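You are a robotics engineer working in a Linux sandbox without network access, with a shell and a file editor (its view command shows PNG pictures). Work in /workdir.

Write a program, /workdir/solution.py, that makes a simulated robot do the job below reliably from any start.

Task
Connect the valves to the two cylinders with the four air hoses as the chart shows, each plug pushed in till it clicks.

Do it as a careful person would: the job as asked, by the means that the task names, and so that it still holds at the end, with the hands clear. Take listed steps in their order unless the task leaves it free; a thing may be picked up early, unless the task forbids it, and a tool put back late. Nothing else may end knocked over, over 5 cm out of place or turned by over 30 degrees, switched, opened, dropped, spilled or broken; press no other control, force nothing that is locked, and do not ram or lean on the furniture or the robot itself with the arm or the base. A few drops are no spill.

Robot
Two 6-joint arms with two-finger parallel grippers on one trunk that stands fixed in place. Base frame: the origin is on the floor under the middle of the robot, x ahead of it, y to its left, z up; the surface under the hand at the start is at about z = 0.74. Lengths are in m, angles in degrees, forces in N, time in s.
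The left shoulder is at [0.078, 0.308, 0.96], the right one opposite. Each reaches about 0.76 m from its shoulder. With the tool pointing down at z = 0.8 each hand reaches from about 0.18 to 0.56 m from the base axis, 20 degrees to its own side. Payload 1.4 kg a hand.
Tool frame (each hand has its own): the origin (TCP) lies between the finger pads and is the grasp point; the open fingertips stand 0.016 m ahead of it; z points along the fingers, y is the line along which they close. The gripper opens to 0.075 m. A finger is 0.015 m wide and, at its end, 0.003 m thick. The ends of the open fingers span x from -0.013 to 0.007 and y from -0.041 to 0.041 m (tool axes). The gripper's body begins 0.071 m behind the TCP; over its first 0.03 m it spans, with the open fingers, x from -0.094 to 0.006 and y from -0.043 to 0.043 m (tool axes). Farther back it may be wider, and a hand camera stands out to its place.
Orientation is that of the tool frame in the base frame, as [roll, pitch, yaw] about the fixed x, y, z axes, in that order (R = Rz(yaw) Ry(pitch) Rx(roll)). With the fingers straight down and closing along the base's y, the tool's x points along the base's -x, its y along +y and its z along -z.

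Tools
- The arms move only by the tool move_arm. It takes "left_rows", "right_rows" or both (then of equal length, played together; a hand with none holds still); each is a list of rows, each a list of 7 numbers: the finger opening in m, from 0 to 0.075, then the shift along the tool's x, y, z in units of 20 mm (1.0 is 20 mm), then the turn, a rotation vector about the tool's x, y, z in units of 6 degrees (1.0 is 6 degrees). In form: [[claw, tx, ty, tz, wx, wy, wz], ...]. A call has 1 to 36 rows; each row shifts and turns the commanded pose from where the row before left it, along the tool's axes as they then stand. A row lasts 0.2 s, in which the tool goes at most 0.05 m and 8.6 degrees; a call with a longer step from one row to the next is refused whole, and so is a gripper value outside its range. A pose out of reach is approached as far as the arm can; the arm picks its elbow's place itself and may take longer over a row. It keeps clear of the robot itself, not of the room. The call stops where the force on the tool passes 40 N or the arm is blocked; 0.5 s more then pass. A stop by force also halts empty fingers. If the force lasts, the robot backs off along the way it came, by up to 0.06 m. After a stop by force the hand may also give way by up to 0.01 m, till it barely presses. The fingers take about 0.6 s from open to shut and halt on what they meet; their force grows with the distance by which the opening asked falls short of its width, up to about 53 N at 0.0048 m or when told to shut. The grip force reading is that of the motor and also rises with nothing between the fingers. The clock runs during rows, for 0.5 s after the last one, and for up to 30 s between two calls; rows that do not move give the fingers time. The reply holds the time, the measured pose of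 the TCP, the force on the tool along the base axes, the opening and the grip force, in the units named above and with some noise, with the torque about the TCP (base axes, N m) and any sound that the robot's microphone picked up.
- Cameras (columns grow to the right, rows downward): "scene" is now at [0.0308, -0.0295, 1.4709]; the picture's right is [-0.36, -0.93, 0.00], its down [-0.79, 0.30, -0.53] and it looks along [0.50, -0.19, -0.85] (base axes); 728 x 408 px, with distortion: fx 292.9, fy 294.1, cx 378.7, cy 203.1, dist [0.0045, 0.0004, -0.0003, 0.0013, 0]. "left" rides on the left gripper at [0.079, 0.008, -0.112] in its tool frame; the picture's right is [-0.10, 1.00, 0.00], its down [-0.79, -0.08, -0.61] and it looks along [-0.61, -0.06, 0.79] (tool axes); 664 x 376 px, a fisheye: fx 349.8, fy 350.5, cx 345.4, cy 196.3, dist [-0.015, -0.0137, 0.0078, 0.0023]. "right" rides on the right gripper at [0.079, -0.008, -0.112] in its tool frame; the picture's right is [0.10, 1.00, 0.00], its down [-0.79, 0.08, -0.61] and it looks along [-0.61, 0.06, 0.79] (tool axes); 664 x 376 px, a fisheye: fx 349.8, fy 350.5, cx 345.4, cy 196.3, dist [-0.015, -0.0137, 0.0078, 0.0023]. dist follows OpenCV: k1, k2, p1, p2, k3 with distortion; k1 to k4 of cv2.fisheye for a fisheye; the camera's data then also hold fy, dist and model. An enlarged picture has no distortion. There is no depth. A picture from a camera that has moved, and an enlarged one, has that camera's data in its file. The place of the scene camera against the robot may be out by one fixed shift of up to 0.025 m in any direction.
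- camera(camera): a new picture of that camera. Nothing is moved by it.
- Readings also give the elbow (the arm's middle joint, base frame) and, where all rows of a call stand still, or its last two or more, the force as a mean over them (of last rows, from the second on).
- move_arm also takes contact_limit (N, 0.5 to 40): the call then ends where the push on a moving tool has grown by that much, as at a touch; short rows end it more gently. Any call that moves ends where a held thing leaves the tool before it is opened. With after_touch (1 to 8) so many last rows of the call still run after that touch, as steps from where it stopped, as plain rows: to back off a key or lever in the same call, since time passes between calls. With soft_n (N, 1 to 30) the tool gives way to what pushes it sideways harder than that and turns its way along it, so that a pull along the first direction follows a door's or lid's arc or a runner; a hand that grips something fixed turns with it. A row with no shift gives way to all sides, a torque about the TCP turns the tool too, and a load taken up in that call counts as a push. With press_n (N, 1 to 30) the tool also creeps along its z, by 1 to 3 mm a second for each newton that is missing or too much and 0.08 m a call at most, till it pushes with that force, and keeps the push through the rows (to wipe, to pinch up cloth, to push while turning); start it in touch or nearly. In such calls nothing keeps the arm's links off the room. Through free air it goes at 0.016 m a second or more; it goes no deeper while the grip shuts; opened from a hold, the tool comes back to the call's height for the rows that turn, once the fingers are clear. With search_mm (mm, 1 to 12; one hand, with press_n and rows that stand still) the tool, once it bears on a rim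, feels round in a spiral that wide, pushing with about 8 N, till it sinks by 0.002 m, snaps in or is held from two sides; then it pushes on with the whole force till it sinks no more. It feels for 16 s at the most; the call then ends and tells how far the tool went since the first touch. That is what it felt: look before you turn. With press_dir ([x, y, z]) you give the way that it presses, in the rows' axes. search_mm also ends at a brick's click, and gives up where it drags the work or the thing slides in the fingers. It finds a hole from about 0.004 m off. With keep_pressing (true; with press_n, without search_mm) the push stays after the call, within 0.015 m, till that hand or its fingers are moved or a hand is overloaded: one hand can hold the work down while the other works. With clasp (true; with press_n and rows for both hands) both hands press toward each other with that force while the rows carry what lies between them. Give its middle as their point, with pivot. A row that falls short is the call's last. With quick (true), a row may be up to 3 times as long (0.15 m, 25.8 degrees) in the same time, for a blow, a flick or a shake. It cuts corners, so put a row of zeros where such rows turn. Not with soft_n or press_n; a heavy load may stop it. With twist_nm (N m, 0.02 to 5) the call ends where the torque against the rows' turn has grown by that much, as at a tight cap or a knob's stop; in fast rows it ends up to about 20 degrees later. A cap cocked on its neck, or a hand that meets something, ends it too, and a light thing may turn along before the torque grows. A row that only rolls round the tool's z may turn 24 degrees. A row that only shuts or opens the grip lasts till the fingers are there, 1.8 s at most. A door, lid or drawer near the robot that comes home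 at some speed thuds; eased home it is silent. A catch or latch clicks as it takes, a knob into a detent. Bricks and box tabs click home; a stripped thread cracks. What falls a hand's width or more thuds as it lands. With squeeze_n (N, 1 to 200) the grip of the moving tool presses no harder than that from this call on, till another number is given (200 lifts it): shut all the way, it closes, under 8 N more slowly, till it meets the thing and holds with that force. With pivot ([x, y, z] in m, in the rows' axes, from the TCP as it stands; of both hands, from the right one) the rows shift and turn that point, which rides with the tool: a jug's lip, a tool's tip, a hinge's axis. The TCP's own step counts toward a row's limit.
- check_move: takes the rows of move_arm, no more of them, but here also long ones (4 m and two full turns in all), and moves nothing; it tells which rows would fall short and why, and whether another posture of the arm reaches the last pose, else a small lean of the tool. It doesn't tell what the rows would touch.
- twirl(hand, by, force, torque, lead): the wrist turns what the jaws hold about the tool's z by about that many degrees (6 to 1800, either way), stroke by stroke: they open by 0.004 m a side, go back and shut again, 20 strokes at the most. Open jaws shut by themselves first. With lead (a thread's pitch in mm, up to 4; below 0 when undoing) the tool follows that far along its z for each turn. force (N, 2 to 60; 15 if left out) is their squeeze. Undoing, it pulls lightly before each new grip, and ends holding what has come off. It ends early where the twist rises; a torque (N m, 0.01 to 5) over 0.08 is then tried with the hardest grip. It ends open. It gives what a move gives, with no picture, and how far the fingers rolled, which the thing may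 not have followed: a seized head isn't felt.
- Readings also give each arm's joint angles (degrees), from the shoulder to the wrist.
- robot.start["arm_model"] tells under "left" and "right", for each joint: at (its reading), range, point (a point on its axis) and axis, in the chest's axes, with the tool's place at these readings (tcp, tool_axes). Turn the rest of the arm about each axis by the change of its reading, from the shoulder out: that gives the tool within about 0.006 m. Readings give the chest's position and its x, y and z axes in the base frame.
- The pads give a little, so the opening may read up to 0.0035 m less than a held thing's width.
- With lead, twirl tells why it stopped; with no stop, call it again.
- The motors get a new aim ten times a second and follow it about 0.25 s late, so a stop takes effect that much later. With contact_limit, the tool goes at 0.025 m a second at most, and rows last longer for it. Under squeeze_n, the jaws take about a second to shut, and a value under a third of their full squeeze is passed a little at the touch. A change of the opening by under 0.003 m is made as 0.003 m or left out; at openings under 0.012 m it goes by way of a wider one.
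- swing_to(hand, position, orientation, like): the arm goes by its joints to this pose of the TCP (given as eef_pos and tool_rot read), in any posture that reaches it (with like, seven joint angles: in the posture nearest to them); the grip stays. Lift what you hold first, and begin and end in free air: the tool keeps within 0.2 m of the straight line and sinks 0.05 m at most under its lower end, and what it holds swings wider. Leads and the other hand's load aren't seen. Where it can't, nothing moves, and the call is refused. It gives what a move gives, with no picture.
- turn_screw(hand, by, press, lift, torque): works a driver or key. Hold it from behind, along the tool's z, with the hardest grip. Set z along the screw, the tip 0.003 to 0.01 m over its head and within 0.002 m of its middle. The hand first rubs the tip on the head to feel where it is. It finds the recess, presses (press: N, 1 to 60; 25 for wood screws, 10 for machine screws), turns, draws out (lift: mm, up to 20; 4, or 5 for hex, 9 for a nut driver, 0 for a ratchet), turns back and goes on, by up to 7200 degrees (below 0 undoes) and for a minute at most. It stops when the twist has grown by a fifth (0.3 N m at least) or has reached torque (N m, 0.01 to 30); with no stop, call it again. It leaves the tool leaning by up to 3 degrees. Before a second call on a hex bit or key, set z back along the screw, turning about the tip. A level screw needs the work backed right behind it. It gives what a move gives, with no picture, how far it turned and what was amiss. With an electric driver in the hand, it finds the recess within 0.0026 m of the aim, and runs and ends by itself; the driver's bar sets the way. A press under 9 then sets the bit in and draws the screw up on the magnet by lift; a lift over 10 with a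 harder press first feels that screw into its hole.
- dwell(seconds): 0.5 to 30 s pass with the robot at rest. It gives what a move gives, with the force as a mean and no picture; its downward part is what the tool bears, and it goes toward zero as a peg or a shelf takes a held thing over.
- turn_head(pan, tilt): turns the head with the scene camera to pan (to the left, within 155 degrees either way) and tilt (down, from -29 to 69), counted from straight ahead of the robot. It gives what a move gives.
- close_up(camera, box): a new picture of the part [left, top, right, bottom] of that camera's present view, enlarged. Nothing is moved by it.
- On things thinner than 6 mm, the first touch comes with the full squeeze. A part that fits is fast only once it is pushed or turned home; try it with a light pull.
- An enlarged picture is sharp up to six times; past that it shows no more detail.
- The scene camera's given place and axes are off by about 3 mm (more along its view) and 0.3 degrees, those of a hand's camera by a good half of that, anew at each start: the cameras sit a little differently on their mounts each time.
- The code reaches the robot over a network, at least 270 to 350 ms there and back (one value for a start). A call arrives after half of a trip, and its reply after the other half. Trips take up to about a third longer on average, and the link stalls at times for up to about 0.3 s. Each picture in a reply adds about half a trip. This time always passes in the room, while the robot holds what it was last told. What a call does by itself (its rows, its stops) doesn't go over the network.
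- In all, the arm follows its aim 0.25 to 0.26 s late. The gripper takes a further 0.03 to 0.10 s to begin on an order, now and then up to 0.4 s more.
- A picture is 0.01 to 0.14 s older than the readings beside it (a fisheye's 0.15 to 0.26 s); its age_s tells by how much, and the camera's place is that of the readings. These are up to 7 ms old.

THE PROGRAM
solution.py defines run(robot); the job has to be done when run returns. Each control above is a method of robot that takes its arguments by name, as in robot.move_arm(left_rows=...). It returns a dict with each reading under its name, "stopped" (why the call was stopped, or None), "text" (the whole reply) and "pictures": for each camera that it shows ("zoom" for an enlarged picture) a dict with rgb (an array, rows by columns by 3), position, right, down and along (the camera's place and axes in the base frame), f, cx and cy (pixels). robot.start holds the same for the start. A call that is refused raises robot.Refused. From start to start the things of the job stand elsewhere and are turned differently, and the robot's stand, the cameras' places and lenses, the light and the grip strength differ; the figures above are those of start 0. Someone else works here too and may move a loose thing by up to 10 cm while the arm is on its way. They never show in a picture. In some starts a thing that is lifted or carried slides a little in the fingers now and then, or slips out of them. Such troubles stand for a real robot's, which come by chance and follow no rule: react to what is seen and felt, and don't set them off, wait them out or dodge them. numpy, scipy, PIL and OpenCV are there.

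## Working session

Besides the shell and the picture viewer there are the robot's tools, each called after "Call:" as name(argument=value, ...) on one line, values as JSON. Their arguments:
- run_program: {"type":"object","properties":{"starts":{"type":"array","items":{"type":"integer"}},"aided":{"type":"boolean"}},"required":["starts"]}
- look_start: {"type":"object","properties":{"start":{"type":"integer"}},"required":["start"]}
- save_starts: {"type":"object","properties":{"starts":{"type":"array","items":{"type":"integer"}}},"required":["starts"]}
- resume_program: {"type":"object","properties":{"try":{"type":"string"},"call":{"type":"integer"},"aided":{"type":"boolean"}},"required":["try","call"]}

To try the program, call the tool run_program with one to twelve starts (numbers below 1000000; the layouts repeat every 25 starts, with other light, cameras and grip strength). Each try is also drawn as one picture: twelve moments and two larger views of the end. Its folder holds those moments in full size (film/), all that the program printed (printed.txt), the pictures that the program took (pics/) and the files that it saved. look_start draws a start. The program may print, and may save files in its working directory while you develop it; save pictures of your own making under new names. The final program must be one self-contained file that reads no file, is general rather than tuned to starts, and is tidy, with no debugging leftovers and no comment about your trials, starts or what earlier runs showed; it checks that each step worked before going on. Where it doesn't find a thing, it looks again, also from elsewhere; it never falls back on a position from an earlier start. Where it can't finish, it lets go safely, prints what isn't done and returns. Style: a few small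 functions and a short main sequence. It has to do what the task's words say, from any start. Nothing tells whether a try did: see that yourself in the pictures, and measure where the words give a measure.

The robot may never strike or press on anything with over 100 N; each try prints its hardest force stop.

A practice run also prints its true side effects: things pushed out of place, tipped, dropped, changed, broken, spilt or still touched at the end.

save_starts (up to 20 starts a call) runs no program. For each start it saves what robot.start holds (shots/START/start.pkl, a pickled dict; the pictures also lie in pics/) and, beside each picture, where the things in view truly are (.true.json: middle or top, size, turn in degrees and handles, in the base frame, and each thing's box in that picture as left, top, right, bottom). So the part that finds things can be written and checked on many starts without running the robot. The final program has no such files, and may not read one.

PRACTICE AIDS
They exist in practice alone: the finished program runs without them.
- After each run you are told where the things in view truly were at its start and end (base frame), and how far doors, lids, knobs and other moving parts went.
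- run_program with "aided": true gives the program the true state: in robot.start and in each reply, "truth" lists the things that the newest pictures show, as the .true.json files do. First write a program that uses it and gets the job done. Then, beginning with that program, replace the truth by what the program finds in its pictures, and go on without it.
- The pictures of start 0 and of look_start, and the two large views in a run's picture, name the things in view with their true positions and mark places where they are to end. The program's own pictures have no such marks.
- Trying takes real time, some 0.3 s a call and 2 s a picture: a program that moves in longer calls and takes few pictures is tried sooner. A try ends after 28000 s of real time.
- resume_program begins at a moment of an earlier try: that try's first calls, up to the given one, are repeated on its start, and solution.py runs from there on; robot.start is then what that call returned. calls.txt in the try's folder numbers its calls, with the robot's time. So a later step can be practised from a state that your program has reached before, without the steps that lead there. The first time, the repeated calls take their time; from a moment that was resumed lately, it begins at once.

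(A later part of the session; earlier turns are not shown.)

```bash
cd /workdir && cat src/f_job.py src/z_debug.py
```

```text
# ---------------------------------------------------------------- the job

# Points on the fingers, the gripper's body and the camera, in the hand's frame.
HAND_SHAPE = np.vstack(
    [grid(np.linspace(-0.006 - 0.7 * back, 0.007, 5), np.array([-1, 0, 1]) * (0.019 + 0.25 * back), [0.014 - back])
     for back in np.arange(0, 0.085, 0.01)]
    + [grid(np.linspace(-0.094, 0.006, 6), span(0.043, 0.0215), [-0.071]),
       grid([0.065, 0.095], span(0.025, 0.025), [-0.10, -0.13])])
HOSE_GRIPS = [tool((0, 0, 0.008), yaw, 10) for yaw in (180, 0)]

# The end of a hose that is to go into a port. anchor is the port that holds its other end, if any;
# side is 1 if the hose trails to its left, else -1; room tells the distance from the other hoses.
End = collections.namedtuple("End", "colour port anchor side room")


def clear_of_rig(hand):
    points = apply(hand, HAND_SHAPE)[:, None]
    outside = np.maximum(RIG_BOXES[..., 0] - points, points - RIG_BOXES[..., 1]).clip(0)
    return norm(outside, axis=2).min() > 0.002


class Job:
    def __init__(self, robot):
        self.robot = robot
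        self.arms = [Arm(robot, "left"), Arm(robot, "right")]
        self.rig = np.eye(4)        # as the head camera sees it
        self.head = None
        self.chart = {}
        self.plugged = set()

    def turn_head(self, pan, tilt):
        self.robot.turn_head(pan=pan, tilt=tilt)
        self.head = self.robot.camera(camera="scene")["pictures"]["scene"]

    def look(self, point, width):
        """A view from the head that is so wide at this point."""
        whole = View(self.head, self.rig)
        times = whole.grey.shape[1] / (width * whole.scale(np.array(point)))
        return View(close_up(self.robot, "scene", whole.axes @ (point - whole.eye), times), self.rig)

    def survey(self):
        """Finds the rig and reads the chart; then each hand finds the rig for itself."""
        for arm in self.arms:
            arm.park()
        for pan, tilt in ((0, 55), (8, 50), (-8, 50)):
            self.turn_head(pan, tilt)
            self.rig = np.eye(4)
            self.rig, hits = find_rig(self.look((0.52, 0, TABLE_Z), 1.2))
            log("rig", show(self.rig), round(hits))  #D
            self.chart = read_chart(self.look((0.25, 0, 0.15), 0.75)) if hits > 300 else {}
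            if self.chart:
                break
        require(self.chart, "the rig or the chart can't be made out")
        for arm, name in zip(self.arms, "BC"):
            arm.origin, port = self.rig, port_pose(name)
            for back in (0.08, 0.11, 0.06):
                arm.travel(tool((-back, 0.9 * port[1, 3], SAFE_Z - 0.02), 0, 25), SAFE_Z)
                seen, hits = find_port(arm.look(port[:3, 3], 1.3), port, 0.045)
                log(arm.side, show(inv(port) @ seen), round(hits))  #D
                if hits > 300:
                    arm.origin = arm.origin @ frame(arm.pose[:3, 3] - apply(port @ inv(seen), arm.pose[:3, 3]))
                    break
            arm.park()
            require(hits > 300, f"the {arm.side} hand's camera can't make out the ports")

    def see_table(self):
        table = Table([self.look((-0.07, y, 0), 0.78) for y in (0.28, -0.28)])
        save_table(table)  #D
        return table

    def arms_for(self, port):
        """The arms that can plug into a port, the nearer one first."""
        hand = port_pose(port) @ inv(TIP) @ GRIP
        return sorted((arm for arm in self.arms if arm.reaches(shifted(hand, (0.02, 0, 0.01)))),
                      key=lambda arm: -arm.sign * (arm.origin @ hand)[1, 3])

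    def grips(self, plug, port, grips):
        """The arms and grips that can take a plug as it lies, the best first."""
        arms = self.arms_for(port)
        arms += [arm for arm in self.arms if arm not in arms]
        return ((arm, grip) for grip in grips for arm in arms if clear_of_rig(plug @ grip)
                and all(arm.reaches(raised(plug @ frame(yaw=yaw) @ grip, height))
                        for yaw, height in ((-8, 0), (8, 0), (0, SAFE_Z - 0.02))))

    def lay_out(self, end, arm, grip, behind=0.0):
        """Lays the held end down in a free place, turned so that the next grip gets further.

        behind is how far behind the plug the hose is held.
        """
        taker = self.arms_for(end.port)[0] if grip is GRIP else arm
        x, turn = (-0.12, 45) if end.anchor else (-0.11, 10) if grip is GRIP else (-0.165, 120)
        y = PORT_Y[end.anchor] - end.side * 0.27 if end.anchor else 0
        area = np.vstack([FINGER_PRINTS, grid(np.linspace(-0.03, behind + TIP_X, 6), [0], [0])])

        def cost(place):
            return (norm(place[:2, 3] - (x, y + end.side * behind))
                    + abs(end.side * angles(place)[0] + turn) / 1000
                    - 5 * min(end.room(apply(place, area)), 0.02))

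        def possible(place):
            apart = norm(place[:2, 3] - (-NUT_X, PORT_Y[end.anchor])) if end.anchor else None
            return ((not apart or abs(apart + 0.8 * behind - HOSE_SPAN) < 0.02)
                    and all(arm.reaches(raised(place @ grip, height)) for height in (0, 0.1))
                    and taker.reaches(place @ GRIP))

        places = [frame((x, y + dy, LYING_Z), -end.side * turn) for x, dy, turn
                  in grid(np.arange(-0.18, -0.07, 0.015), span(0.16, 0.01), range(10, 170, 10))]
        place = next(filter(possible, sorted(places, key=cost)), None)
        require(place is not None, "there is no place to lay the plug")
        log("  lay", show(place), round(end.room(apply(place, area)), 3))  #D
        carry(arm, raised(place @ grip, 0.02))
        set_down(arm)

    def fetch(self, end, path):
        """Draws a plug that can't be gripped into the open by its hose."""
        along = np.r_[0, norm(np.diff(path[::-1], axis=0), axis=1).cumsum()]
        holds = []
        for behind in np.arange(0.04, min(along[-1] - 0.01, 0.16), 0.01):
            front, here, back = interp1d(along, path[::-1], axis=0)(behind + span(0.01, 0.01))
            hold = frame((*here[:2], LYING_Z), np.degrees(np.arctan2(*(front - back)[1::-1])))
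            holds.append((behind - 10 * min(end.room(apply(hold, FINGER_PRINTS)), 0.012), behind, hold))
        for _, behind, hold in sorted(holds, key=lambda each: each[0]):
            for arm, grip in self.grips(hold, end.port, HOSE_GRIPS):
                log("fetch", end.colour, arm.side, show(hold), behind)  #D
                pick_hose(arm, raised(hold @ grip, -0.006))
                return self.lay_out(end, arm, grip, behind)
        raise Setback("it can't be gripped")

    def rake(self, end, path):
        """Brings a plug that hangs over the table's edge back up: its hose slides round a finger."""
        y, way = PORT_Y[end.anchor], -end.side
        start = path[np.abs(path[:, 0] + 0.15).argmin()]
        leaning = frame(roll=way * 25) @ tool((0, 0, 0), 0, 10)
        hands = [frame(position, -way * yaw) @ leaning for position, yaw in (
            ((*start[:2], 0.03), 0), ((-0.165, start[1] + way * 0.05, 0.035), 10),
            ((-0.16, y + way * 0.2, 0.045), 25), ((-0.11, y + way * 0.28, 0.045), 25),
            ((-0.11, y + way * 0.3, SAFE_Z), 25))]
        arm = next((arm for arm in self.arms if all(map(arm.reaches, hands))), None)
        require(arm, "its plug hangs out of reach")
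        log("rake", end.colour, arm.side, start)  #D
        arm.travel(hands[0], SAFE_Z, opening=0.04)
        arm.move(*hands[1:], contact_limit=SNAG_N + 4)

    def bring_to_port(self, end, arm):
        """The first plug goes a little past its port, which draws the second one into the open."""
        try:
            if not end.anchor:
                y = end.side * min(end.side * PORT_Y[end.port], 0)
                ways = (frame((x, y - end.side * past, CARRY_Z - 0.012), -end.side * 35) @ GRIP
                        for past in (0.04, 0, -0.04) for x in (-0.1, -0.14))
                carry(arm, next(filter(arm.reaches, ways), arm.pose))
            plug_in(arm, end.port)
            self.plugged.add(end.port)
        finally:
            if arm.holding:
                self.lay_out(end, arm, GRIP)

    def advance(self, table, end, by_hose):
        """One step with this end of a hose: lays it where it is easier to take, or plugs it in."""
        if end.port in table.ports(end.colour) and not by_hose:
            arm = self.arms_for(end.port)[0]
            pick_plug(arm, end.colour, port_pose(end.port) @ frame((-0.025, 0, 0)), GRIP, OPEN)
            draw_out(arm)
            return self.bring_to_port(end, arm)
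        plug, path = table.loose_end(end.colour, end.side, end.anchor)
        ways = [] if by_hose or plug is None else self.grips(plug, end.port, [GRIP, *OTHER_GRIPS])
        for arm, grip in ways:
            log("pick", end.colour, arm.side, show(plug), "fwd" if grip is GRIP else show(grip), "for", end.port)  #D
            cramped = end.room(apply(plug, FINGER_PRINTS)) < 0.003
            pick_plug(arm, end.colour, plug, grip, 0.025 if cramped else OPEN)
            if grip is GRIP and arm in self.arms_for(end.port):
                return self.bring_to_port(end, arm)
            return self.lay_out(end, arm, grip)
        hangs = end.anchor and plug is None and path[-1, 0] < table.edge + 0.015
        return self.rake(end, path) if hangs else self.fetch(end, path)

    def clear_hands(self):
        for arm in self.arms:
            for _ in range(3):
                try:
                    if arm.holding:
                        set_down(arm)
                    arm.park()
                    break
                except Setback as setback:
                    print(setback)
                    arm.move(opening=OPEN, rest=1, may_stop=True)

    def connect(self, colour, side):
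        """Plugs in a hose that lies on this side, at the port that is farther from there first."""
        setbacks = 0
        for _ in range(16):
            table = self.see_table()
            ports = sorted(self.chart[colour], key=lambda name: side * PORT_Y[name])
            self.plugged -= set(ports) - table.ports(colour)
            port, other = sorted(ports, key=lambda name: name in self.plugged)
            if port in self.plugged or setbacks > 4:
                return
            end = End(colour, port, other if other in self.plugged else None,
                      np.sign(PORT_Y[other] - PORT_Y[port]), table.room(colour))
            try:
                self.advance(table, end, by_hose=setbacks in (2, 4))
                setbacks = 0
            except Setback as setback:
                print(f"The {colour} hose: {setback}.")
                setbacks += 1
            self.clear_hands()

    def order(self):
        """The hoses and their sides: the right ones first, and of each side the one that goes farther."""
        table = self.see_table()
        sides = {colour: 1 if table.points(table.hoses[colour])[:, 1].sum() > 0 else -1 for colour in self.chart}
        return sorted(sides.items(), key=lambda hose: (hose[1], hose[1] * sum(map(PORT_Y.get, self.chart[hose[0]]))))


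def run(robot):
    robot = Counted(robot)  #D
    job = Job(robot)
    try:
        job.survey()
        for colour, side in job.order():
            job.connect(colour, side)
    except Setback as setback:
        print(setback)
    job.see_table()  #D
    empty = [port for port in PORT_Y if port not in job.plugged]
    print(f"Not done: no hose in port {', '.join(empty)}." if empty else "All eight plugs clicked in.")


np.set_printoptions(precision=4,suppress=True,linewidth=200)
CALLS=[0]
def show(p): return f"{(p[:3,3]*1000).round(1)} {angles(p).round(1)}"
def log(*a):
    import builtins
    with open('log.txt','a') as f: builtins.print(f'{CALLS[0]:3d}',*a,file=f)
def print(*a):
    import builtins
    log('!!',*a);builtins.print(CALLS[0],*a)
class Counted:
    def __init__(s,r): s.r=r;s.start=r.start;s.Refused=r.Refused
    def __getattr__(s,n):
        def f(**k):
            CALLS[0]+=1
            r=getattr(s.r,n)(**k)
            odd=[l for l in r['text'].split('\n') if not l.startswith(('left','right','chest','head','t:','stops so far'))]
            if odd and n=='move_arm': log('     >>',odd,r['left_wrist_force'],r['right_wrist_force'])
            return r
        return f
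def save_table(t):
    im=np.ascontiguousarray((t.view.rgb.clip(0,1.27)**0.7*200).astype(np.uint8))
    for c in COLOURS:
        cv2.drawContours(im,cv2.findContours(np.uint8(t.hoses[c]),cv2.RETR_LIST,cv2.CHAIN_APPROX_NONE)[0],-1,dict(blue=(0,255,255),black=(0,160,0),yellow=(255,255,0),red=(255,0,0))[c])
        for p in t.plugs[c]:
            a,b=t.view.project(apply(p,[(0,0,0),(0.035,0,0)])).astype(int);cv2.line(im,a,b,(255,0,255),2)
    cv2.imwrite(f'table_{CALLS[0]:04d}.jpg',im[...,::-1])
def _rec(name):
    import pickle
    fn=globals()[name]
    def g(view,*a):
        r=fn(view,*a)
        d=dict(view.__dict__);d['rgb']=cv2.imencode('.png',(d['rgb']*128).clip(0,255).round().astype(np.uint8))[1];del d['grey']
        pickle.dump((d,a,r),open(f'rec_{CALLS[0]:04d}_{name}.pkl','wb'));return r
    globals()[name]=g
for _n in('find_loose_plug','find_held_plug','find_port'):_rec(_n)
```

```bash
cd /workdir && cat src/b_vision.py
```

```text
# ---------------------------------------------------------------- pictures

class View:
    """An enlarged picture, scaled so that the table is white, with its camera in a frame."""

    def __init__(self, picture, origin=np.eye(4)):
        self.eye = apply(inv(origin), picture["position"])
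        self.axes = np.array([picture["right"], picture["down"], picture["along"]]) @ origin[:3, :3]
        self.f, self.centre = picture["f"], np.array([picture["cx"], picture["cy"]]) - 0.5
        rgb = cv2.GaussianBlur(picture["rgb"].astype(np.float32), (0, 0), 0.7) + 1
        least = rgb.min(2)
        self.rgb = rgb / np.median(rgb[least >= np.percentile(least, 70)], 0)
        self.grey = self.rgb.min(2)         # plugs of every colour are dark in it

    def project(self, points):
        seen = (points - self.eye) @ self.axes.T
        return self.f * seen[..., :2] / seen[..., 2:] + self.centre

    def on_level(self, pixels, z):
        rays = np.c_[(pixels - self.centre) / self.f, np.ones(len(pixels))] @ self.axes
        return self.eye + rays * (z - self.eye[2]) / rays[:, 2:]

    def scale(self, point):
        """Pixels for each metre at this point."""
        return self.f / ((point - self.eye) @ self.axes[2])

    def farther(self, pose, by):
        return shifted(pose, by * unit(pose[:3, 3] - self.eye))

    def across(self, reach, step):
        """A grid of shifts in the picture's plane."""
        return grid(span(reach, step), span(reach, step)) @ self.axes[:2]

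    def mask(self, colour):
        red, green, blue = np.moveaxis(self.rgb + 0.03, 2, 0)
        if colour == "blue":
            return (blue > 1.6 * red) & (blue > 1.3 * green)
        if colour == "red":
            return (red > 1.7 * green) & (red > 1.7 * blue)
        if colour == "yellow":
            return (green > 1.5 * blue) & (red > green) & (red < 1.6 * green)
        top = self.rgb.max(2)
        return (top < 0.42) & (top + 0.03 < 1.45 * (self.grey + 0.03))


def sample(image, pixels, outside=np.nan):
    flat = pixels.reshape(-1, pixels.shape[-2], 2).astype(np.float32)
    values = cv2.remap(image.astype(np.float32), flat, None, cv2.INTER_LINEAR, borderValue=outside)
    return values.reshape(pixels.shape[:-1])


def edge_field(image, blur):
    """The direction from dark to light at each pixel, fading where there is no edge."""
    slopes = np.array(np.gradient(cv2.GaussianBlur(np.float32(image), (0, 0), blur))[::-1]) * blur
    return slopes / np.sqrt((slopes ** 2).sum(0) + 0.03 ** 2)


def search_outline(view, field, outline, poses, shifts):
    """Each pose, shifted so that the outline lies best on the edges, and its score; best first."""
    found = []
    for pose in poses:
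        points, normals = outline(view, pose)
        keep = np.linspace(0, len(points) - 1, min(len(points), 200)).astype(int)
        pixels = view.project(apply(pose, points[keep]) + shifts[:, None])
        scores = sum(sample(field[k], pixels, 0) * normals[keep, k] for k in (0, 1)).clip(0).mean(1)
        found.append((shifted(pose, shifts[scores.argmax()]), scores.max()))
    return sorted(found, key=lambda match: -match[1])


def find_edges(view, pixels, normals, reach):
    """Along each normal, the offset and the strength of the best step from dark to light."""
    offsets = span(max(reach, 2.5), 0.5)
    lines = pixels[:, None] + offsets[:, None] * normals[:, None]
    along = normals[:, None, ::-1] * [1, -1]
    profile = np.mean([sample(view.grey, lines + k * along) for k in (-1.5, 0, 1.5)], 0)
    slope = np.nan_to_num(ndimage.gaussian_filter1d(profile, 2, axis=1, order=1, mode="nearest"))
    before, at, after = slope[:, :-2], slope[:, 1:-1], slope[:, 2:]
    peaks = np.where((at > before) & (at >= after), at, 0).clip(0)
    nearness = 1 - 0.6 * np.abs(offsets[1:-1]) / offsets[-1]
    pick = np.arange(len(pixels)), (np.sqrt(peaks) * nearness).argmax(1)
    fraction = 0.5 * (before - after)[pick] / np.minimum((before + after - 2 * at)[pick], -1e-9)
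    strength = peaks[pick] / (np.nan_to_num(profile[:, 1:-1][pick]) + 0.15)
    return offsets[1:-1][pick[1]] + 0.5 * fraction.clip(-1, 1), (strength / 0.015 - 0.4).clip(0, 1)


def fit_outline(view, outline, pose, doubt, reaches, prior=None):
    """Fits a pose so that the outline lies on the picture's edges; also counts the hits.

    doubt is how far the prior may be off along and about its own axes (m, degrees).
    """
    prior = pose if prior is None else prior
    pull = np.diag(np.r_[doubt[:3], np.radians(doubt[3:])] ** -2.0)
    scale = view.scale(pose[:3, 3])
    for reach in reaches:
        points, normals = outline(view, pose)

        def across(p):
            return (view.project(apply(p, points)) * normals).sum(1)

        offsets, strength = find_edges(view, view.project(apply(pose, points)), normals,
                                       reach * scale)
        edges, spread = across(pose) + offsets, max(0.7, 0.25 * reach * scale)
        for _ in range(4):
            miss = edges - across(pose)
            slopes = np.array([across(nudged(pose, 1e-5 * e)) - across(pose)
                               for e in np.eye(6)]) / 1e-5
            weighted = slopes * strength / (1 + (miss / spread) ** 2) / (2 * spread) ** 2
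            pose = nudged(pose, np.linalg.solve(weighted @ slopes.T + pull,
                                                weighted @ miss + pull @ step_between(pose, prior)))
    return pose, (strength * np.exp(-0.5 * (miss / spread) ** 2)).sum()


def along_contour(view, pose, corners, spacing):
    """Points along a closed convex contour, with their outward normals in the picture."""
    pixels = view.project(apply(pose, corners))
    sides = np.roll(pixels, -1, 0) - pixels
    lengths = norm(sides, axis=1) + 1e-9
    normals = sides[:, ::-1] * [1, -1] / lengths[:, None]
    normals *= np.sign(cv2.contourArea(pixels.astype(np.float32), True))
    step = spacing * view.scale(apply(pose, corners[0]))
    places = np.interp(np.arange(step / 2, lengths.sum(), step), np.r_[0, lengths.cumsum()],
                       np.arange(len(corners) + 1))
    side, share = places.astype(int), (places % 1)[:, None]
    return corners[side] * (1 - share) + np.roll(corners, -1, 0)[side] * share, normals[side]


def best(fits):
    return max(fits, key=lambda fit: fit[1])


# ---------------------------------------------------------------- seeing the rig

def rig_outline(origin):
    """The edges of the holes and labels, for a frame with this origin in the rig's."""
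    def outline(view, pose):
        (w1, z0, z1), (w2, x0, x1) = FRONT_LABEL, TOP_LABEL
        shapes = [(ring(0, HOLE_R, 24) + [0, 0, PORT_Z], 0.0008, 1),
                  ([(BLOCK_X, -w1, z0), (BLOCK_X, w1, z0), (BLOCK_X, w1, z1), (BLOCK_X, -w1, z1)],
                   0.0015, -1),
                  ([(x0, -w2, BLOCK_Z), (x0, w2, BLOCK_Z), (x1, w2, BLOCK_Z), (x1, -w2, BLOCK_Z)],
                   0.0015, -1)]
        points, normals = [], []
        for y, (corners, spacing, light) in itertools.product(PORT_Y.values(), shapes):
            p, n = along_contour(view, pose, np.add(corners, [0, y, 0]) - origin, spacing)
            points.append(p)
            normals.append(light * n)
        return np.vstack(points), np.vstack(normals)
    return outline


def find_rig(view):
    """The rig's pose as the head camera sees it, from the row of white labels on its top."""
    width, x0, x1 = TOP_LABEL
    size = 2 * int(0.004 * view.scale(np.array([0.5, 0, TABLE_Z]))) + 1
    plain = cv2.morphologyEx(view.grey, cv2.MORPH_CLOSE, np.ones((size, size)))
    lettered = cv2.GaussianBlur((plain - view.grey) * plain.clip(0, 1), (0, 0), size / 2)
    labels = np.array([((x0 + x1) / 2, y, BLOCK_Z) for y in PORT_Y.values()])
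    around = np.array([(0, 0, 0), (0, 2 * width, 0), (0, -2 * width, 0), (x1 - x0, 0, 0)])
    points, weights = (labels[:, None] + around).reshape(-1, 3), np.tile([3, -1, -1, -1], len(labels))

    def match(pose, shifts):
        scores = sample(lettered, view.project(apply(pose, points) + shifts[:, None]), 0) @ weights
        return shifted(pose, shifts[scores.argmax()]), scores.max()

    rig, _ = best(match(frame((0.5, 0, TABLE_Z + z), yaw), grid(span(0.12, 0.004), span(0.22, 0.004), [0]))
                  for yaw, z in grid(span(15, 1.5), span(0.02, 0.02)))
    rig, _ = best(match(view.farther(rig, by) @ frame(yaw=yaw), view.across(0.006, 0.001))
                  for yaw, by in grid(span(1.5, 0.3), span(0.025, 0.005)))
    return fit_outline(view, rig_outline(np.zeros(3)), rig, (0.01, 0.01, 0.02, 0.01, 0.01, 2),
                       (0.004, 0.003, 0.002))


def find_port(view, port, reach):
    """The pose of a port that is expected at this pose, from the whole row of ports."""
    outline = rig_outline(port[:3, 3])
    field = edge_field(view.grey, 0.0015 * view.scale(port[:3, 3]))
    poses = [view.farther(port, by) @ frame(yaw=yaw, roll=roll)
             for by, yaw, roll in grid(span(0.6 * reach, 0.01), span(6, 3), span(6, 2))]
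    return best(fit_outline(view, outline, pose, (0.02, 0.02, 0.02, 4, 4, 4),
                            (0.005, 0.004, 0.003, 0.002, 0.001))
                for pose, _ in search_outline(view, field, outline, poses, view.across(reach, 0.002))[:5])


# ---------------------------------------------------------------- seeing a plug

def facing(view, pose):
    """In a plug's frame: the ways toward the camera and sideways, and the view's slant."""
    eye = apply(inv(pose), view.eye)
    toward = unit(eye * [0, 1, 1])
    return toward, np.cross([1, 0, 0], toward), eye[0] / norm(eye[1:])


def near_arc(view, pose, corners, half_width):
    toward, sideways, _ = facing(view, pose)
    points, normals = along_contour(view, pose, corners, 0.0004)
    keep = (points @ toward > 0) & (np.abs(points @ sideways) < half_width)
    ahead = np.diff(view.project(apply(pose, [(0, 0, 0), (BODY_X, 0, 0)])), axis=0)
    return points[keep], (normals * np.sign(normals @ ahead.T))[keep]


def joined(parts):
    return tuple(np.vstack(each) for each in zip(*parts))


def colour_outline(view, pose):
    """The edge of a plug's coloured part: its body, and its image in the back of the nut."""
    rings = np.vstack([ring(TAIL_X, TAIL_R, 32), ring(-BODY_X, BODY_R, 48), ring(BODY_X, BODY_R, 48)])
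    hull = cv2.convexHull(view.project(apply(pose, rings)).astype(np.float32), returnPoints=False)
    points, normals = along_contour(view, pose, rings[hull.ravel()], 0.0006)
    _, sideways, slant = facing(view, pose)
    keep = (points[:, 0] < BODY_X - 0.001 - 0.005 * abs(slant)) & (np.abs(points @ sideways) > TAIL_R)
    return joined([(points[keep], normals[keep]), near_arc(view, pose, ring(BODY_X, NUT_R, 6), 0.0065)])


def plug_outline(view, pose):
    """That edge, and those of cone, nut and tip, which may be light on either side."""
    slant = facing(view, pose)[2]
    arcs = [(ring(-BODY_X, BODY_R, 48), 0.0065), (ring(NUT_X, NUT_R, 6), 0.0065)]
    arcs += [(ring(TAIL_X, TAIL_R, 32), 0.0045)] * int(slant < 0)
    arcs += [(ring(TIP_X - 0.0012, STEM_R, 32), 0.002)] * int(-2.1 < slant < -1)
    points, normals = joined(near_arc(view, pose, *arc) for arc in arcs)
    return joined([colour_outline(view, pose), (points, normals), (points, -normals)])


def held_outline(view, pose):
    """The same without the body's sides, which lie against the fingers."""
    points, normals = plug_outline(view, pose)
    keep = np.abs(points @ facing(view, pose)[1]) < BODY_R - 0.001
    return points[keep], normals[keep]


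def fit_plug(view, outline, found, doubt):
    """The best fit near these finds, at any roll of the nut."""
    return best(fit_outline(view, outline, pose @ frame(roll=roll), doubt,
                            (0.001, 0.001, 0.0006, 0.0004, 0.0004))
                for pose, _ in found for roll in (-30, -15, 0, 15))


def find_loose_plug(view, colour, guess, reach):
    poses = [view.farther(guess, by) @ frame(yaw=yaw)
             for by, yaw in grid(span(0.6 * reach, 0.012), span(900 * reach, 6))]
    field = edge_field(-0.1 * view.mask(colour), 0.001 * view.scale(guess[:3, 3]))
    found = search_outline(view, field, colour_outline, poses, view.across(reach, 0.0015))
    pose, hits = fit_plug(view, plug_outline, found[:3], (0.02, 0.02, 0.02, 20, 8, 10))
    return frame(pose[:3, 3], *angles(pose)[:2]), hits


def find_held_plug(view, guess):
    poses = [view.farther(guess, by) @ frame(pitch=pitch)
             for by, pitch in grid(span(0.005, 0.005), np.arange(-36, 15, 1.5))]
    field = edge_field(np.sqrt(view.grey), 0.0002 * view.scale(guess[:3, 3]))
    shifts = grid(span(0.004, 0.0004), span(0.009, 0.0004)) @ view.axes[:2]
    found = search_outline(view, field, held_outline, poses, shifts)
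    pose, hits = fit_plug(view, held_outline, found[:5], (0.005, 0.005, 0.005, 30, 10, 1.5))
    return pose @ frame(roll=-angles(inv(guess) @ pose)[2]), hits


# ---------------------------------------------------------------- seeing the chart

def read_chart(view):
    """The two ports of each colour, from the eight lines that leave the chart's row of ports."""
    paper = cv2.morphologyEx(np.uint8(view.grey > 0.75), cv2.MORPH_CLOSE, np.ones((1, 15)))
    inks = np.select([view.mask(colour) for colour in COLOURS], [1, 2, 3, 4]) * paper
    height, width = inks.shape
    columns, votes = np.arange(width), collections.Counter()
    for row, slope in grid(np.arange(0, height, 3), span(0.24, 0.02)):
        line = inks[np.clip(row + slope * (columns - width / 2), 0, height - 1).astype(int), columns]
        runs = tuple(run[0] for run in np.split(line, np.flatnonzero(np.diff(line)) + 1)
                     if run[0] and len(run) > 2)
        if len(runs) == 8 and len(set(runs[2:6])) == len(set(runs[:2] + runs[6:])) == 4:
            votes[runs] += 1
    if not votes:
        return {}
    runs = votes.most_common(1)[0][0]
    return {colour: [port for port, ink in zip(PORT_Y, runs) if COLOURS[ink - 1] == colour]
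            for colour in COLOURS}
```

```bash
cd /workdir && grep -v creep runs/029_start5/log.txt | cut -c1-220 | head -230
```

```text
  5 rig [464.3  43.  740.2] [ 0.1 -0.  -0. ] 751
  8 left [15.8  8.3  7.2] [-2.2 -3.1 -0.7] 563
 11 right [ 7.7 14.9 -4.8] [-0.1  0.5 -0.1] 612
 16 pick black right [ -73.7 -321.2    8.7] [135.   0.   0.] [ 1.  0. 12.] [ -0.  15. 180.] for B
 18   loose [ -70.8 -315.9    9.6] [133.9  -0.9   0. ] 138
 20   loose [ -70.6 -315.9   10.9] [133.9  -1.5   0. ] 125
 23   down [-1.7  0.8 -1.4] [-0.1 -0.2 -0. ] 1.8 [0.1 0.2 1.2]
 24   gap 0.0145 [ 0.3  0.2 -0.2]
 24   lay [-165.     0.     8.7] [130.   0.   0.] 0.234
 26      >> ["stopped in row 1 (right hand): the force on the tool changed by as much as was asked; the commanded pose now lies on the row's line, as far along as the tool got"] [0.1, 0.0, -0.8] [-0.5, 0.1, -0.2]
 26   set down [-0.5  0.1 -0.2]
 30 pick black right [-164.6   -0.     8.7] [100.   0.   0.] fwd for B
 32   loose [-160.6   -5.2   10.8] [102.9  -1.7  -0. ] 150
 34   loose [-158.9   -6.2   11.4] [102.9  -1.1  -0. ] 132
 37   down [-0.5 -1.2  1.1] [ 0.2 -0.4  0.3] 0 [-0.5 -0.4  0.2]
 38   gap 0.0145 [0.3 0.6 0.5]
 38   lay [-105.     0.     8.7] [10.  0.  0.] 0.214
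 40   set down [-0.2  0.   0.7]
 44 pick black left [-109.3   14.8    8.7] [30.  0.  0.] fwd for B
 46   loose [-109.2    9.5    7.5] [26.2 -2.4  0. ] 152
 48   loose [-110.9    8.8    7.9] [25.9 -2.   0. ] 140
 51   down [0.  0.  0.5] [-0.3 -0.2  0.1] 0 [ 1.2 -0.2  0.4]
 52   gap 0.0145 [-0.9  0.6 -0.1]
 55   port B [ 3.  -2.4  4.1] [-2.3 -3.  -0.4] 547
 56   held [-2.7  1.   1.9] [ 0.2  0.4 -0. ] 100 0.0145
 61   port B [2.2 0.5 4. ] [-2.  -3.2 -0.2] 491
 62   held [-3.5  0.5  2.5] [0.3 0.5 0. ] 111 0.0145
 62   port B [2.3 0.5 4. ] [-2.  -3.2 -0.3] 63
 66   touch [ 2.   0.5 -0.8] [0.  1.7 0.3] [-3.5  0.8  2.8]
 67   13 N [ 9.6  0.9 -1.1] [-0.   2.1  0.3] [-1.6 -0.2  5.7] False
 68      >> ['heard: snap', 'stopped in row 15 (left hand): the arm was blocked; the commanded pose is now the measured one'] [1.1, -0.8, -3.8] [0.2, 0.9, -0.1]
 69   push 24 [14.3  1.9 -1. ] [0.  1.1 0.2] [-2.4 -1.3  5. ] True
 70   pull [12.8 -0.1 -1.6] [-0.2  0.8  0.1] [ 1.8 -0.3  2.9]
 76 pick black left [-119.2 -108.7    8.7] [-55.   0.   0.] fwd for 2
 78   loose [-118.7 -120.    12.3] [-56.1  -6.2  -0. ] 158
 80   loose [-121.4 -119.6   13.7] [-56.4  -5.6  -0. ] 139
 83   down [0.8 0.9 1. ] [ 0.7 -1.  -2.1] 0 [-0.7  1.2  1.9]
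 84   gap 0.0145 [-0.3  0.1  0.4]
 86   port 2 [ 0.5 -4.7  4.6] [-1.8 -2.5 -1.4] 477
 87   held [2.7 0.7 0.4] [ 0.3 -0.5 -0. ] 87 0.0145
 92   port 2 [ 0.5 -4.2  3.2] [-2.2 -2.4 -1.5] 471
 93   held [-1.7  0.6  2.9] [-0.1  1.2  0. ] 104 0.0145
 93   port 2 [ 0.2 -4.2  4.2] [-2.2 -2.4 -1.5] 107
 97   touch [ 3.2  1.5 -0.8] [-0.5  1.6  0.5] [-3.9 -0.1  0.2]
 98   13 N [10.3  1.6 -0.7] [-0.6  1.9  0.5] [ 0.6 -1.7 -0.3] False
 99      >> ['heard: snap'] [0.3, -1.1, 0.0] [0.2, -0.5, -0.1]
 99   push 24 [14.2  0.8 -0.5] [-0.2  1.1 -0. ] [ 0.3 -1.1  0. ] True
100   pull [11.8 -2.1 -1.6] [-0.6  0.9 -0.2] [ 2.6 -0.1  2.1]
108 pick red right [-134.  -442.7    8.7] [140.   0.   0.] [ 1.  0. 12.] [ -0.  15. 180.] for 4
110   loose [-129.9 -434.1    8. ] [142.3  -0.5   0. ] 136
112   loose [-129.9 -434.9    9.2] [142.4  -1.2   0. ] 118
115   down [ 0.1 -0.   0.1] [ 0.3 -0.5 -0.1] 0 [-0.7  0.4  0.8]
116   gap 0.0145 [ 0.5 -0.4  0.8]
116   lay [-165.     0.     8.7] [130.   0.   0.] 0.028
118      >> ["stopped in row 1 (right hand): the force on the tool changed by as much as was asked; the commanded pose now lies on the row's line, as far along as the tool got"] [-1.1, 0.2, -0.2] [0.5, 0.6, -0.1]
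118   set down [ 0.5  0.6 -0.1]
122 pick red right [-160.7    9.9    8.7] [105.   0.   0.] fwd for 4
124   loose [-157.5    4.8   11. ] [103.9  -1.9   0. ] 146
126   loose [-155.8    4.2   11.6] [103.8  -1.3   0. ] 129
129   down [-0.1 -0.8 -0.9] [-0.3 -0.   0.3] 0.9 [-0.1  0.8 -0.3]
130   gap 0.0145 [0.1 0.2 0.2]
133   port 4 [ 2.9 -3.2  0.8] [-0.4  1.1 -0.3] 507
134   held [-0.2  1.2  1.1] [0.1 0.2 0. ] 95 0.0142
139   port 4 [ 3.4 -2.4  1.6] [-0.4  1.1 -0.2] 512
140   held [-0.8  1.1  1.2] [0.5 0.3 0. ] 96 0.0142
140   port 4 [ 3.4 -2.6  1.7] [-0.4  1.1 -0.2] 93
144   touch [3.1 0.2 0.4] [ 0.5  0.9 -0.5] [-3.  -0.1  1.2]
145   13 N [10.   0.3  0.8] [ 0.8  1.3 -0.2] [-0.2  0.2  1.5] False
146      >> ['heard: snap'] [-0.5, 0.1, -0.6] [-2.3, -0.7, 0.9]
146   push 24 [14.5  0.6  0.7] [0.4 0.8 0.4] [-2.3 -0.7  0.9] True
147   pull [11.2  2.8  0.5] [0.8 1.  0.4] [ 2.8 -0.4  0.7]
153 pick red right [ -58.9 -305.3    8.7] [-30.   0.   0.] fwd for C
155   loose [ -55.6 -301.6    7.7] [-26.8  -0.8   0. ] 125
157   loose [ -55.3 -301.7    8.9] [-27.   -0.5   0. ] 107
160   down [-0.5  0.6 -0.4] [-0.1 -0.   0.1] 0.5 [-0.7  0.2  0.4]
161   gap 0.0145 [-0.2  0.3  0.8]
163   port C [ 0.6  0.5 -0.5] [-0.1  1.   0. ] 493
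164   held [-1.4  1.   0.3] [-0.  -0.1  0. ] 88 0.0145
169   port C [ 1.9 -1.1  0.5] [-0.4  1.   0.1] 420
170   held [-1.8  1.   0.7] [ 0.3  0.  -0. ] 104 0.0145
170   port C [ 2.1 -1.3  0.5] [-0.4  1.   0.1] 74
174   touch [ 2.9 -0.7  0.1] [ 0.3  1.1 -0.5] [-3.9 -1.2  2. ]
175   13 N [10.6 -0.2  0.6] [ 0.2  1.7 -0.4] [-4.6 -0.9  2.5] False
176      >> ['heard: snap', 'stopped in row 14 (right hand): the arm was blocked; the commanded pose is now the measured one'] [0.1, -0.4, 0.8] [0.1, 0.1, -1.8]
177   push 24 [14.8  1.1  1.1] [-0.1  0.9 -0.2] [-3.5 -0.3  2.7] True
178   pull [13.2  1.9  0.9] [-0.1  0.7 -0.3] [ 1.7 -1.   1. ]
186 pick yellow left [-155.7  405.1    8.7] [-140.    0.    0.] [ 1.  0. 12.] [ -0.  15. 180.] for D
188   loose [-150.4  422.4    3.2] [-144.    5.    0.] 116
190   loose [-154.3  421.9    6.8] [-143.8    3.9    0. ] 132
193   down [-2.6 -1.4  1.2] [-0.8 -2.2  0.6] 0 [0.2 0.  2.7]
194   gap 0.0145 [-0.2 -0.1  1. ]
194   lay [-165.     0.     8.7] [-120.    0.    0.] 0.02
196   set down [ 0.9 -0.9  0.5]
200 pick yellow left [-141.9    3.9    8.7] [-95.   0.   0.] fwd for D
202   loose [-143.2   -8.3    8.1] [-93.8   0.4   0. ] 89
204   loose [-144.6   -4.4   11.7] [-94.7   2.7   0. ] 75
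207   down [1.6 0.3 2.5] [ 0.6  0.3 -2.1] 0 [-0.2 -0.7  0.7]
208   gap 0.0145 [-0.3  0.4  0. ]
208   lay [-105.   -10.     8.7] [-10.   0.   0.] 0.023
210   set down [0.2 0.1 0.4]
214 pick yellow right [-87.5 -11.9   8.7] [-20.   0.   0.] fwd for D
216   loose [-81.9 -14.1  10.2] [-17.2  -0.9  -0. ] 136
218   loose [-81.4 -14.5  11.2] [-17.9  -0.2   0. ] 120
221   down [-0.4 -0.8  3.6] [ 0.7 -2.1 -0.1] 0 [-0.2 -1.   1.1]
222   gap 0.0145 [ 0.7  0.1 -0.5]
225   port D [ 1.7  1.2 -1.4] [0.1 0.5 0.4] 273
226   held [-4.   1.2  2.7] [-0.3 -4.7 -0. ] 108 0.0145
231   port D [1.8 0.  0.9] [-0.3  0.5  0.4] 246
232   held [-4.3  1.2  2.7] [-0.4 -4.6  0. ] 116 0.0145
232   port D [ 1.5 -0.1  1. ] [-0.3  0.6  0.5] 76
236   touch [ 3.9 -0.3  0.2] [-0.   1.  -0.2] [-3.   0.2  1.8]
237   13 N [10.6 -0.1  0.5] [0.4 1.4 0.1] [-2.1  0.2  2.7] False
238      >> ['heard: snap', 'stopped in row 14 (right hand): the arm was blocked; the commanded pose is now the measured one'] [0.5, -0.5, -0.3] [-0.5, -0.6, -2.1]
239   push 24 [15.6  0.   0.6] [0.3 1.  0.5] [-2.7 -0.1  0.3] True
240   pull [13.9  1.1  0.4] [0.6 0.6 0.5] [3.  0.9 2.6]
246 pick yellow right [-153.7   34.6    8.7] [65.  0.  0.] fwd for 3
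248   loose [-148.8   30.1    9.2] [64.3 -1.1 -0. ] 109
250   loose [-146.6   24.3   10.4] [70.8  0.7  0. ] 112
253   down [ 0.8 -3.7  2.1] [-0.5 -0.8  2. ] 0 [ 0.2 -1.   2.5]
254   gap 0.0145 [0.6 0.7 1.3]
256   port 3 [ 4.3 -4.2  1.1] [-0.4  0.9 -0.4] 310
257   held [1.6 0.9 2.1] [-0.2  0.9 -0. ] 88 0.0145
262   port 3 [ 4.8 -4.2  1.9] [-0.5  1.1 -0.4] 310
263   held [-0.8  1.   3.2] [-0.2  1.8 -0. ] 89 0.0145
263   port 3 [ 5.  -4.2  1.9] [-0.5  1.1 -0.4] 52
267   touch [ 2.   2.7 -2.6] [ 0.8  1.2 -0.1] [-5.3  0.6  1.3]
268   13 N [ 2.1  2.5 -2.9] [ 1.3  2.8 -0.6] [-4.5  0.3  1.7] False
270   draw out [34.6  2.1 -6.9] [-1.8  2.7 -0.4] [0.1 1.3 0.7]
275   port 3 [ 4.7 -3.8  2. ] [-0.5  1.  -0.4] 322
276   held [0.1 1.2 3.6] [0.  1.7 0. ] 85 0.0145
276   port 3 [ 5.1 -3.8  1.9] [-0.5  1.1 -0.3] 62
280   touch [ 2.7  3.1 -0.8] [0.5 1.2 0. ] [-6.  -1.2  0.4]
281   13 N [ 2.9  3.5 -1.5] [ 1.3  2.5 -0.6] [-1.4  3.1  0.6] False
283   draw out [36.9  2.8 -6.3] [-1.9  3.1 -0.2] [1.1 2.5 0.3]
288   port 3 [ 4.7 -3.6  1.7] [-0.5  1.  -0.3] 317
289   held [2.3 1.4 2.4] [-0.4  0.6 -0. ] 82 0.0145
289   port 3 [ 5.1 -3.6  1.7] [-0.5  1.1 -0.3] 61
293   touch [ 4.7  3.6 -1.7] [0.5 1.  0.4] [-0.7  3.1  0.7]
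294   13 N [ 4.8  3.8 -3.3] [ 1.   2.3 -0.2] [-3.9  1.1  0.5] False
296   draw out [35.3  2.2 -5.4] [-2.   3.2  0.1] [-0.4 -0.4  1.9]
296   lay [-150.   -10.     8.7] [40.  0.  0.] 0.024
298   set down [-0.8 -0.2  1.9]
299 !! The yellow hose: the plug didn't click into port 3.
302 pick yellow left [-133.    -1.     8.7] [50.  0.  0.] fwd for 3
304   loose [-134.8   -4.     5.8] [47.7 -1.2  0. ] 135
306   loose [-136.5   -5.2    7.3] [47.8 -0.2  0. ] 124
309   down [-2.1 -3.4  3.5] [-1.2 -2.3  1.6] 0 [ 1.4 -0.2  0.8]
310   gap 0.0145 [0.2 0.  1.6]
312   port 3 [-0.2 -6.   4.8] [-1.8 -2.3 -1.6] 381
313   held [-5.9  0.4  2.8] [ 0.1  3.2 -0. ] 120 0.0145
318   port 3 [-0.3 -4.5  5. ] [-1.7 -2.5 -1.5] 352
319   held [-7.1  0.7  2.9] [0.3 3.5 0. ] 122 0.0145
319   port 3 [-0.1 -4.5  5. ] [-1.7 -2.5 -1.5] 77
323   touch [ 1.4  5.3 -5. ] [-0.3  2.   1.3] [-3.9 -0.1  1.4]
324   13 N [ 1.6  5.7 -6.2] [-0.7  3.7  1.5] [-6.6  3.9  0.9] False
326   draw out [27.7  4.6 -4. ] [ 1.8  1.8 -1.3] [0.3 1.6 1.8]
331   port 3 [-1.2 -6.1  5.1] [-1.9 -2.5 -1.6] 316
332   held [-6.6  0.8  2.7] [0.5 3.5 0. ] 113 0.0145
332   port 3 [-1.1 -6.2  5.1] [-1.9 -2.5 -1.6] 65
336   touch [ 1.5  3.9 -4. ] [-0.2  2.2  0.9] [-3.7  3.5  0.8]
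337   13 N [ 2.9  3.9 -4.9] [-0.9  3.4  1.1] [-2.7  1.8 -0.1] False
339   draw out [28.7  4.9 -3.6] [ 2.1  2.  -1.3] [-1.3  2.4  1.1]
344   port 3 [-1.1 -5.9  5.2] [-1.9 -2.5 -1.6] 320
345   held [-6.1  0.7  2.3] [0.6 3.3 0. ] 117 0.0145
345   port 3 [-0.5 -6.   5.2] [-1.9 -2.4 -1.6] 81
349   touch [ 0.4  3.3 -5.4] [-0.1  1.7  0.9] [-3.5  2.4  1. ]
350   13 N [ 2.5  3.7 -6.7] [-0.7  3.1  0.8] [-3.6  2.1  0.7] False
352   draw out [27.8  5.9 -4.2] [ 2.   1.6 -1.5] [-0.6  1.1  0.4]
352   lay [-120.    20.     8.7] [40.  0.  0.] 0.026
354   set down [ 0.  -2.3  0.8]
355 !! The yellow hose: the plug didn't click into port 3.
358 fetch yellow left [-155.1 -175.6    8.7] [100.2   0.    0. ] 0.07
361   down [ -5.4  11.5 -14.3] [ 0.4 -1.  -4.1] 15.0 [ 2.  -0.2  9. ]
362   gap 0.0 [0.7 0.2 0.2]
362 !! The yellow hose: the fingers didn't close on the hose.
365 pick yellow left [-122.1   10.9    8.7] [55.  0.  0.] fwd for 3
367   loose [-124.8    6.2    5.7] [50.  -0.5  0. ] 133
369   loose [-125.6    5.7    7. ] [50.2 -0.   0. ] 130
372   down [-0.7 -2.3  3.1] [-0.7 -2.4  1.5] 0 [ 0.4 -0.3  0.3]
373   gap 0.0145 [ 0.9 -1.1  1.4]
375   port 3 [-0.7 -6.1  4.7] [-1.9 -2.3 -1.6] 391
376   held [-5.8  0.8  2.2] [ 0.5  1.7 -0. ] 116 0.0145
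381   port 3 [-0.6 -5.3  4.6] [-1.8 -2.4 -1.6] 342
382   held [-7.   0.3  3.1] [ 0.4  2.1 -0. ] 120 0.0145
382   port 3 [-0.4 -5.4  4.7] [-1.8 -2.4 -1.6] 78
386   touch [ 1.7  4.2 -3.7] [-0.1  1.9  1.1] [-1.9 -0.2  0.9]
387   13 N [ 1.9  4.2 -4.9] [-0.6  3.3  1.3] [-2.4  0.8  1. ] False
389   draw out [34.8  3.6 -3.1] [ 2.1  3.4 -1.1] [ 0.7 -0.5  0.5]
394   port 3 [-0.9 -4.8  4.9] [-1.8 -2.4 -1.6] 328
395   held [-7.4  0.7  3.5] [ 0.4  2.2 -0. ] 119 0.0145
395   port 3 [-0.8 -4.8  5. ] [-1.8 -2.3 -1.6] 88
399   touch [ 1.2  4.3 -2.9] [-0.2  1.7  0.9] [-3.6  0.8  0.1]
400   13 N [ 1.9  4.3 -4.9] [-0.8  3.4  0.8] [-3.9  1.1  0.6] False
402   draw out [36.1  4.2 -3.9] [ 2.1  3.2 -1. ] [-0.7 -1.3  0.7]
407   port 3 [-0.7 -4.9  5. ] [-1.8 -2.4 -1.6] 333
408   held [-7.   0.5  3.1] [ 0.4  2.1 -0. ] 119 0.0145
408   port 3 [-0.5 -5.   5. ] [-1.8 -2.3 -1.6] 82
412   touch [ 1.3  4.2 -4.8] [-0.3  1.6  1.2] [-3.8  1.3  0.1]
413   13 N [ 1.7  4.  -5.8] [-0.8  3.2  1.6] [-1.8  0.3  0.4] False
415   draw out [37.1  4.6 -3.2] [ 2.   3.2 -0.8] [-0.9 -1.1  0.6]
415   lay [-120.    20.     8.7] [40.  0.  0.] 0.028
417   set down [-1.5  1.7  1. ]
418 !! The yellow hose: the plug didn't click into port 3.
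421 fetch yellow left [-115.5   -1.1    8.7] [47.  0.  0.] 0.04
424   down [ 5.2  3.9 -5.7] [-0.2  3.4 -2. ] 4.7 [-1.2  0.9  8.8]
425   gap 0.0142 [ 1.4 -0.6  3.4]
425 !! The yellow hose: the fingers didn't close on the hose.
426   set down [-2.7  2.2 -1. ]
432 pick blue left [-58.9 241.1   8.7] [-135.    0.    0.] [ 1.  0. 12.] [ -0.  15. 180.] for 1
434   loose [-53.4 247.7   3.5] [-136.5    2.6    0. ] 137
436   loose [-56.  247.7   5.4] [-136.6    1.4    0. ] 138
439   down [-2.  -0.   1.4] [-0.3 -2.8  1.2] 0 [ 1.1 -0.1  0.9]
440   gap 0.0145 [ 0.4  1.5 -0.4]
440   lay [-165.     0.     8.7] [-120.    0.    0.] 0.025
442   set down [-0.5 -0.6  2.8]
446 pick blue left [-136.9    9.9    8.7] [-90.   0.   0.] fwd for 1
448   loose [-135.6    1.5    8.2] [-91.3  -3.8   0. ] 132
450   loose [-136.6    2.9    8.7] [-91.1  -3.5   0. ] 116
453   down [ 2.9  6.5 -1. ] [ 1.1  1.5 -3. ] 0 [ 2.5 -0.5  1.1]
454   gap 0.0145 [ 1.2  0.7 -0.3]
457   port 1 [ 1.6 -2.7  4.3] [-1.8 -2.8 -1. ] 518
458   held [1.5 1.1 3.4] [ 0.5 -0.7  0. ] 105 0.0145
463   port 1 [ 0.8 -3.1  3.7] [-2.  -2.9 -1. ] 429
464   held [1.1 0.7 3.4] [ 0.2 -0.7  0. ] 106 0.0145
464   port 1 [ 0.7 -3.1  3.8] [-2.  -2.9 -1. ] 78
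468   touch [ 0.5 -0.4 -3.6] [-0.3  2.   0.1] [-2.8  0.2  1.7]
469   13 N [ 0.7 -0.2 -5.9] [-0.9  3.9  0.4] [-4.  -0.5  1.7] False
471   draw out [37.2  6.4 -1.7] [ 1.7  3.6 -1. ] [ 1.6 -0.8  0.5]
476   port 1 [ 1.4 -2.4  4.2] [-1.9 -3.  -1. ] 404
477   held [ 1.4 -0.1  3.7] [ 0.3 -0.9  0. ] 110 0.0145
```

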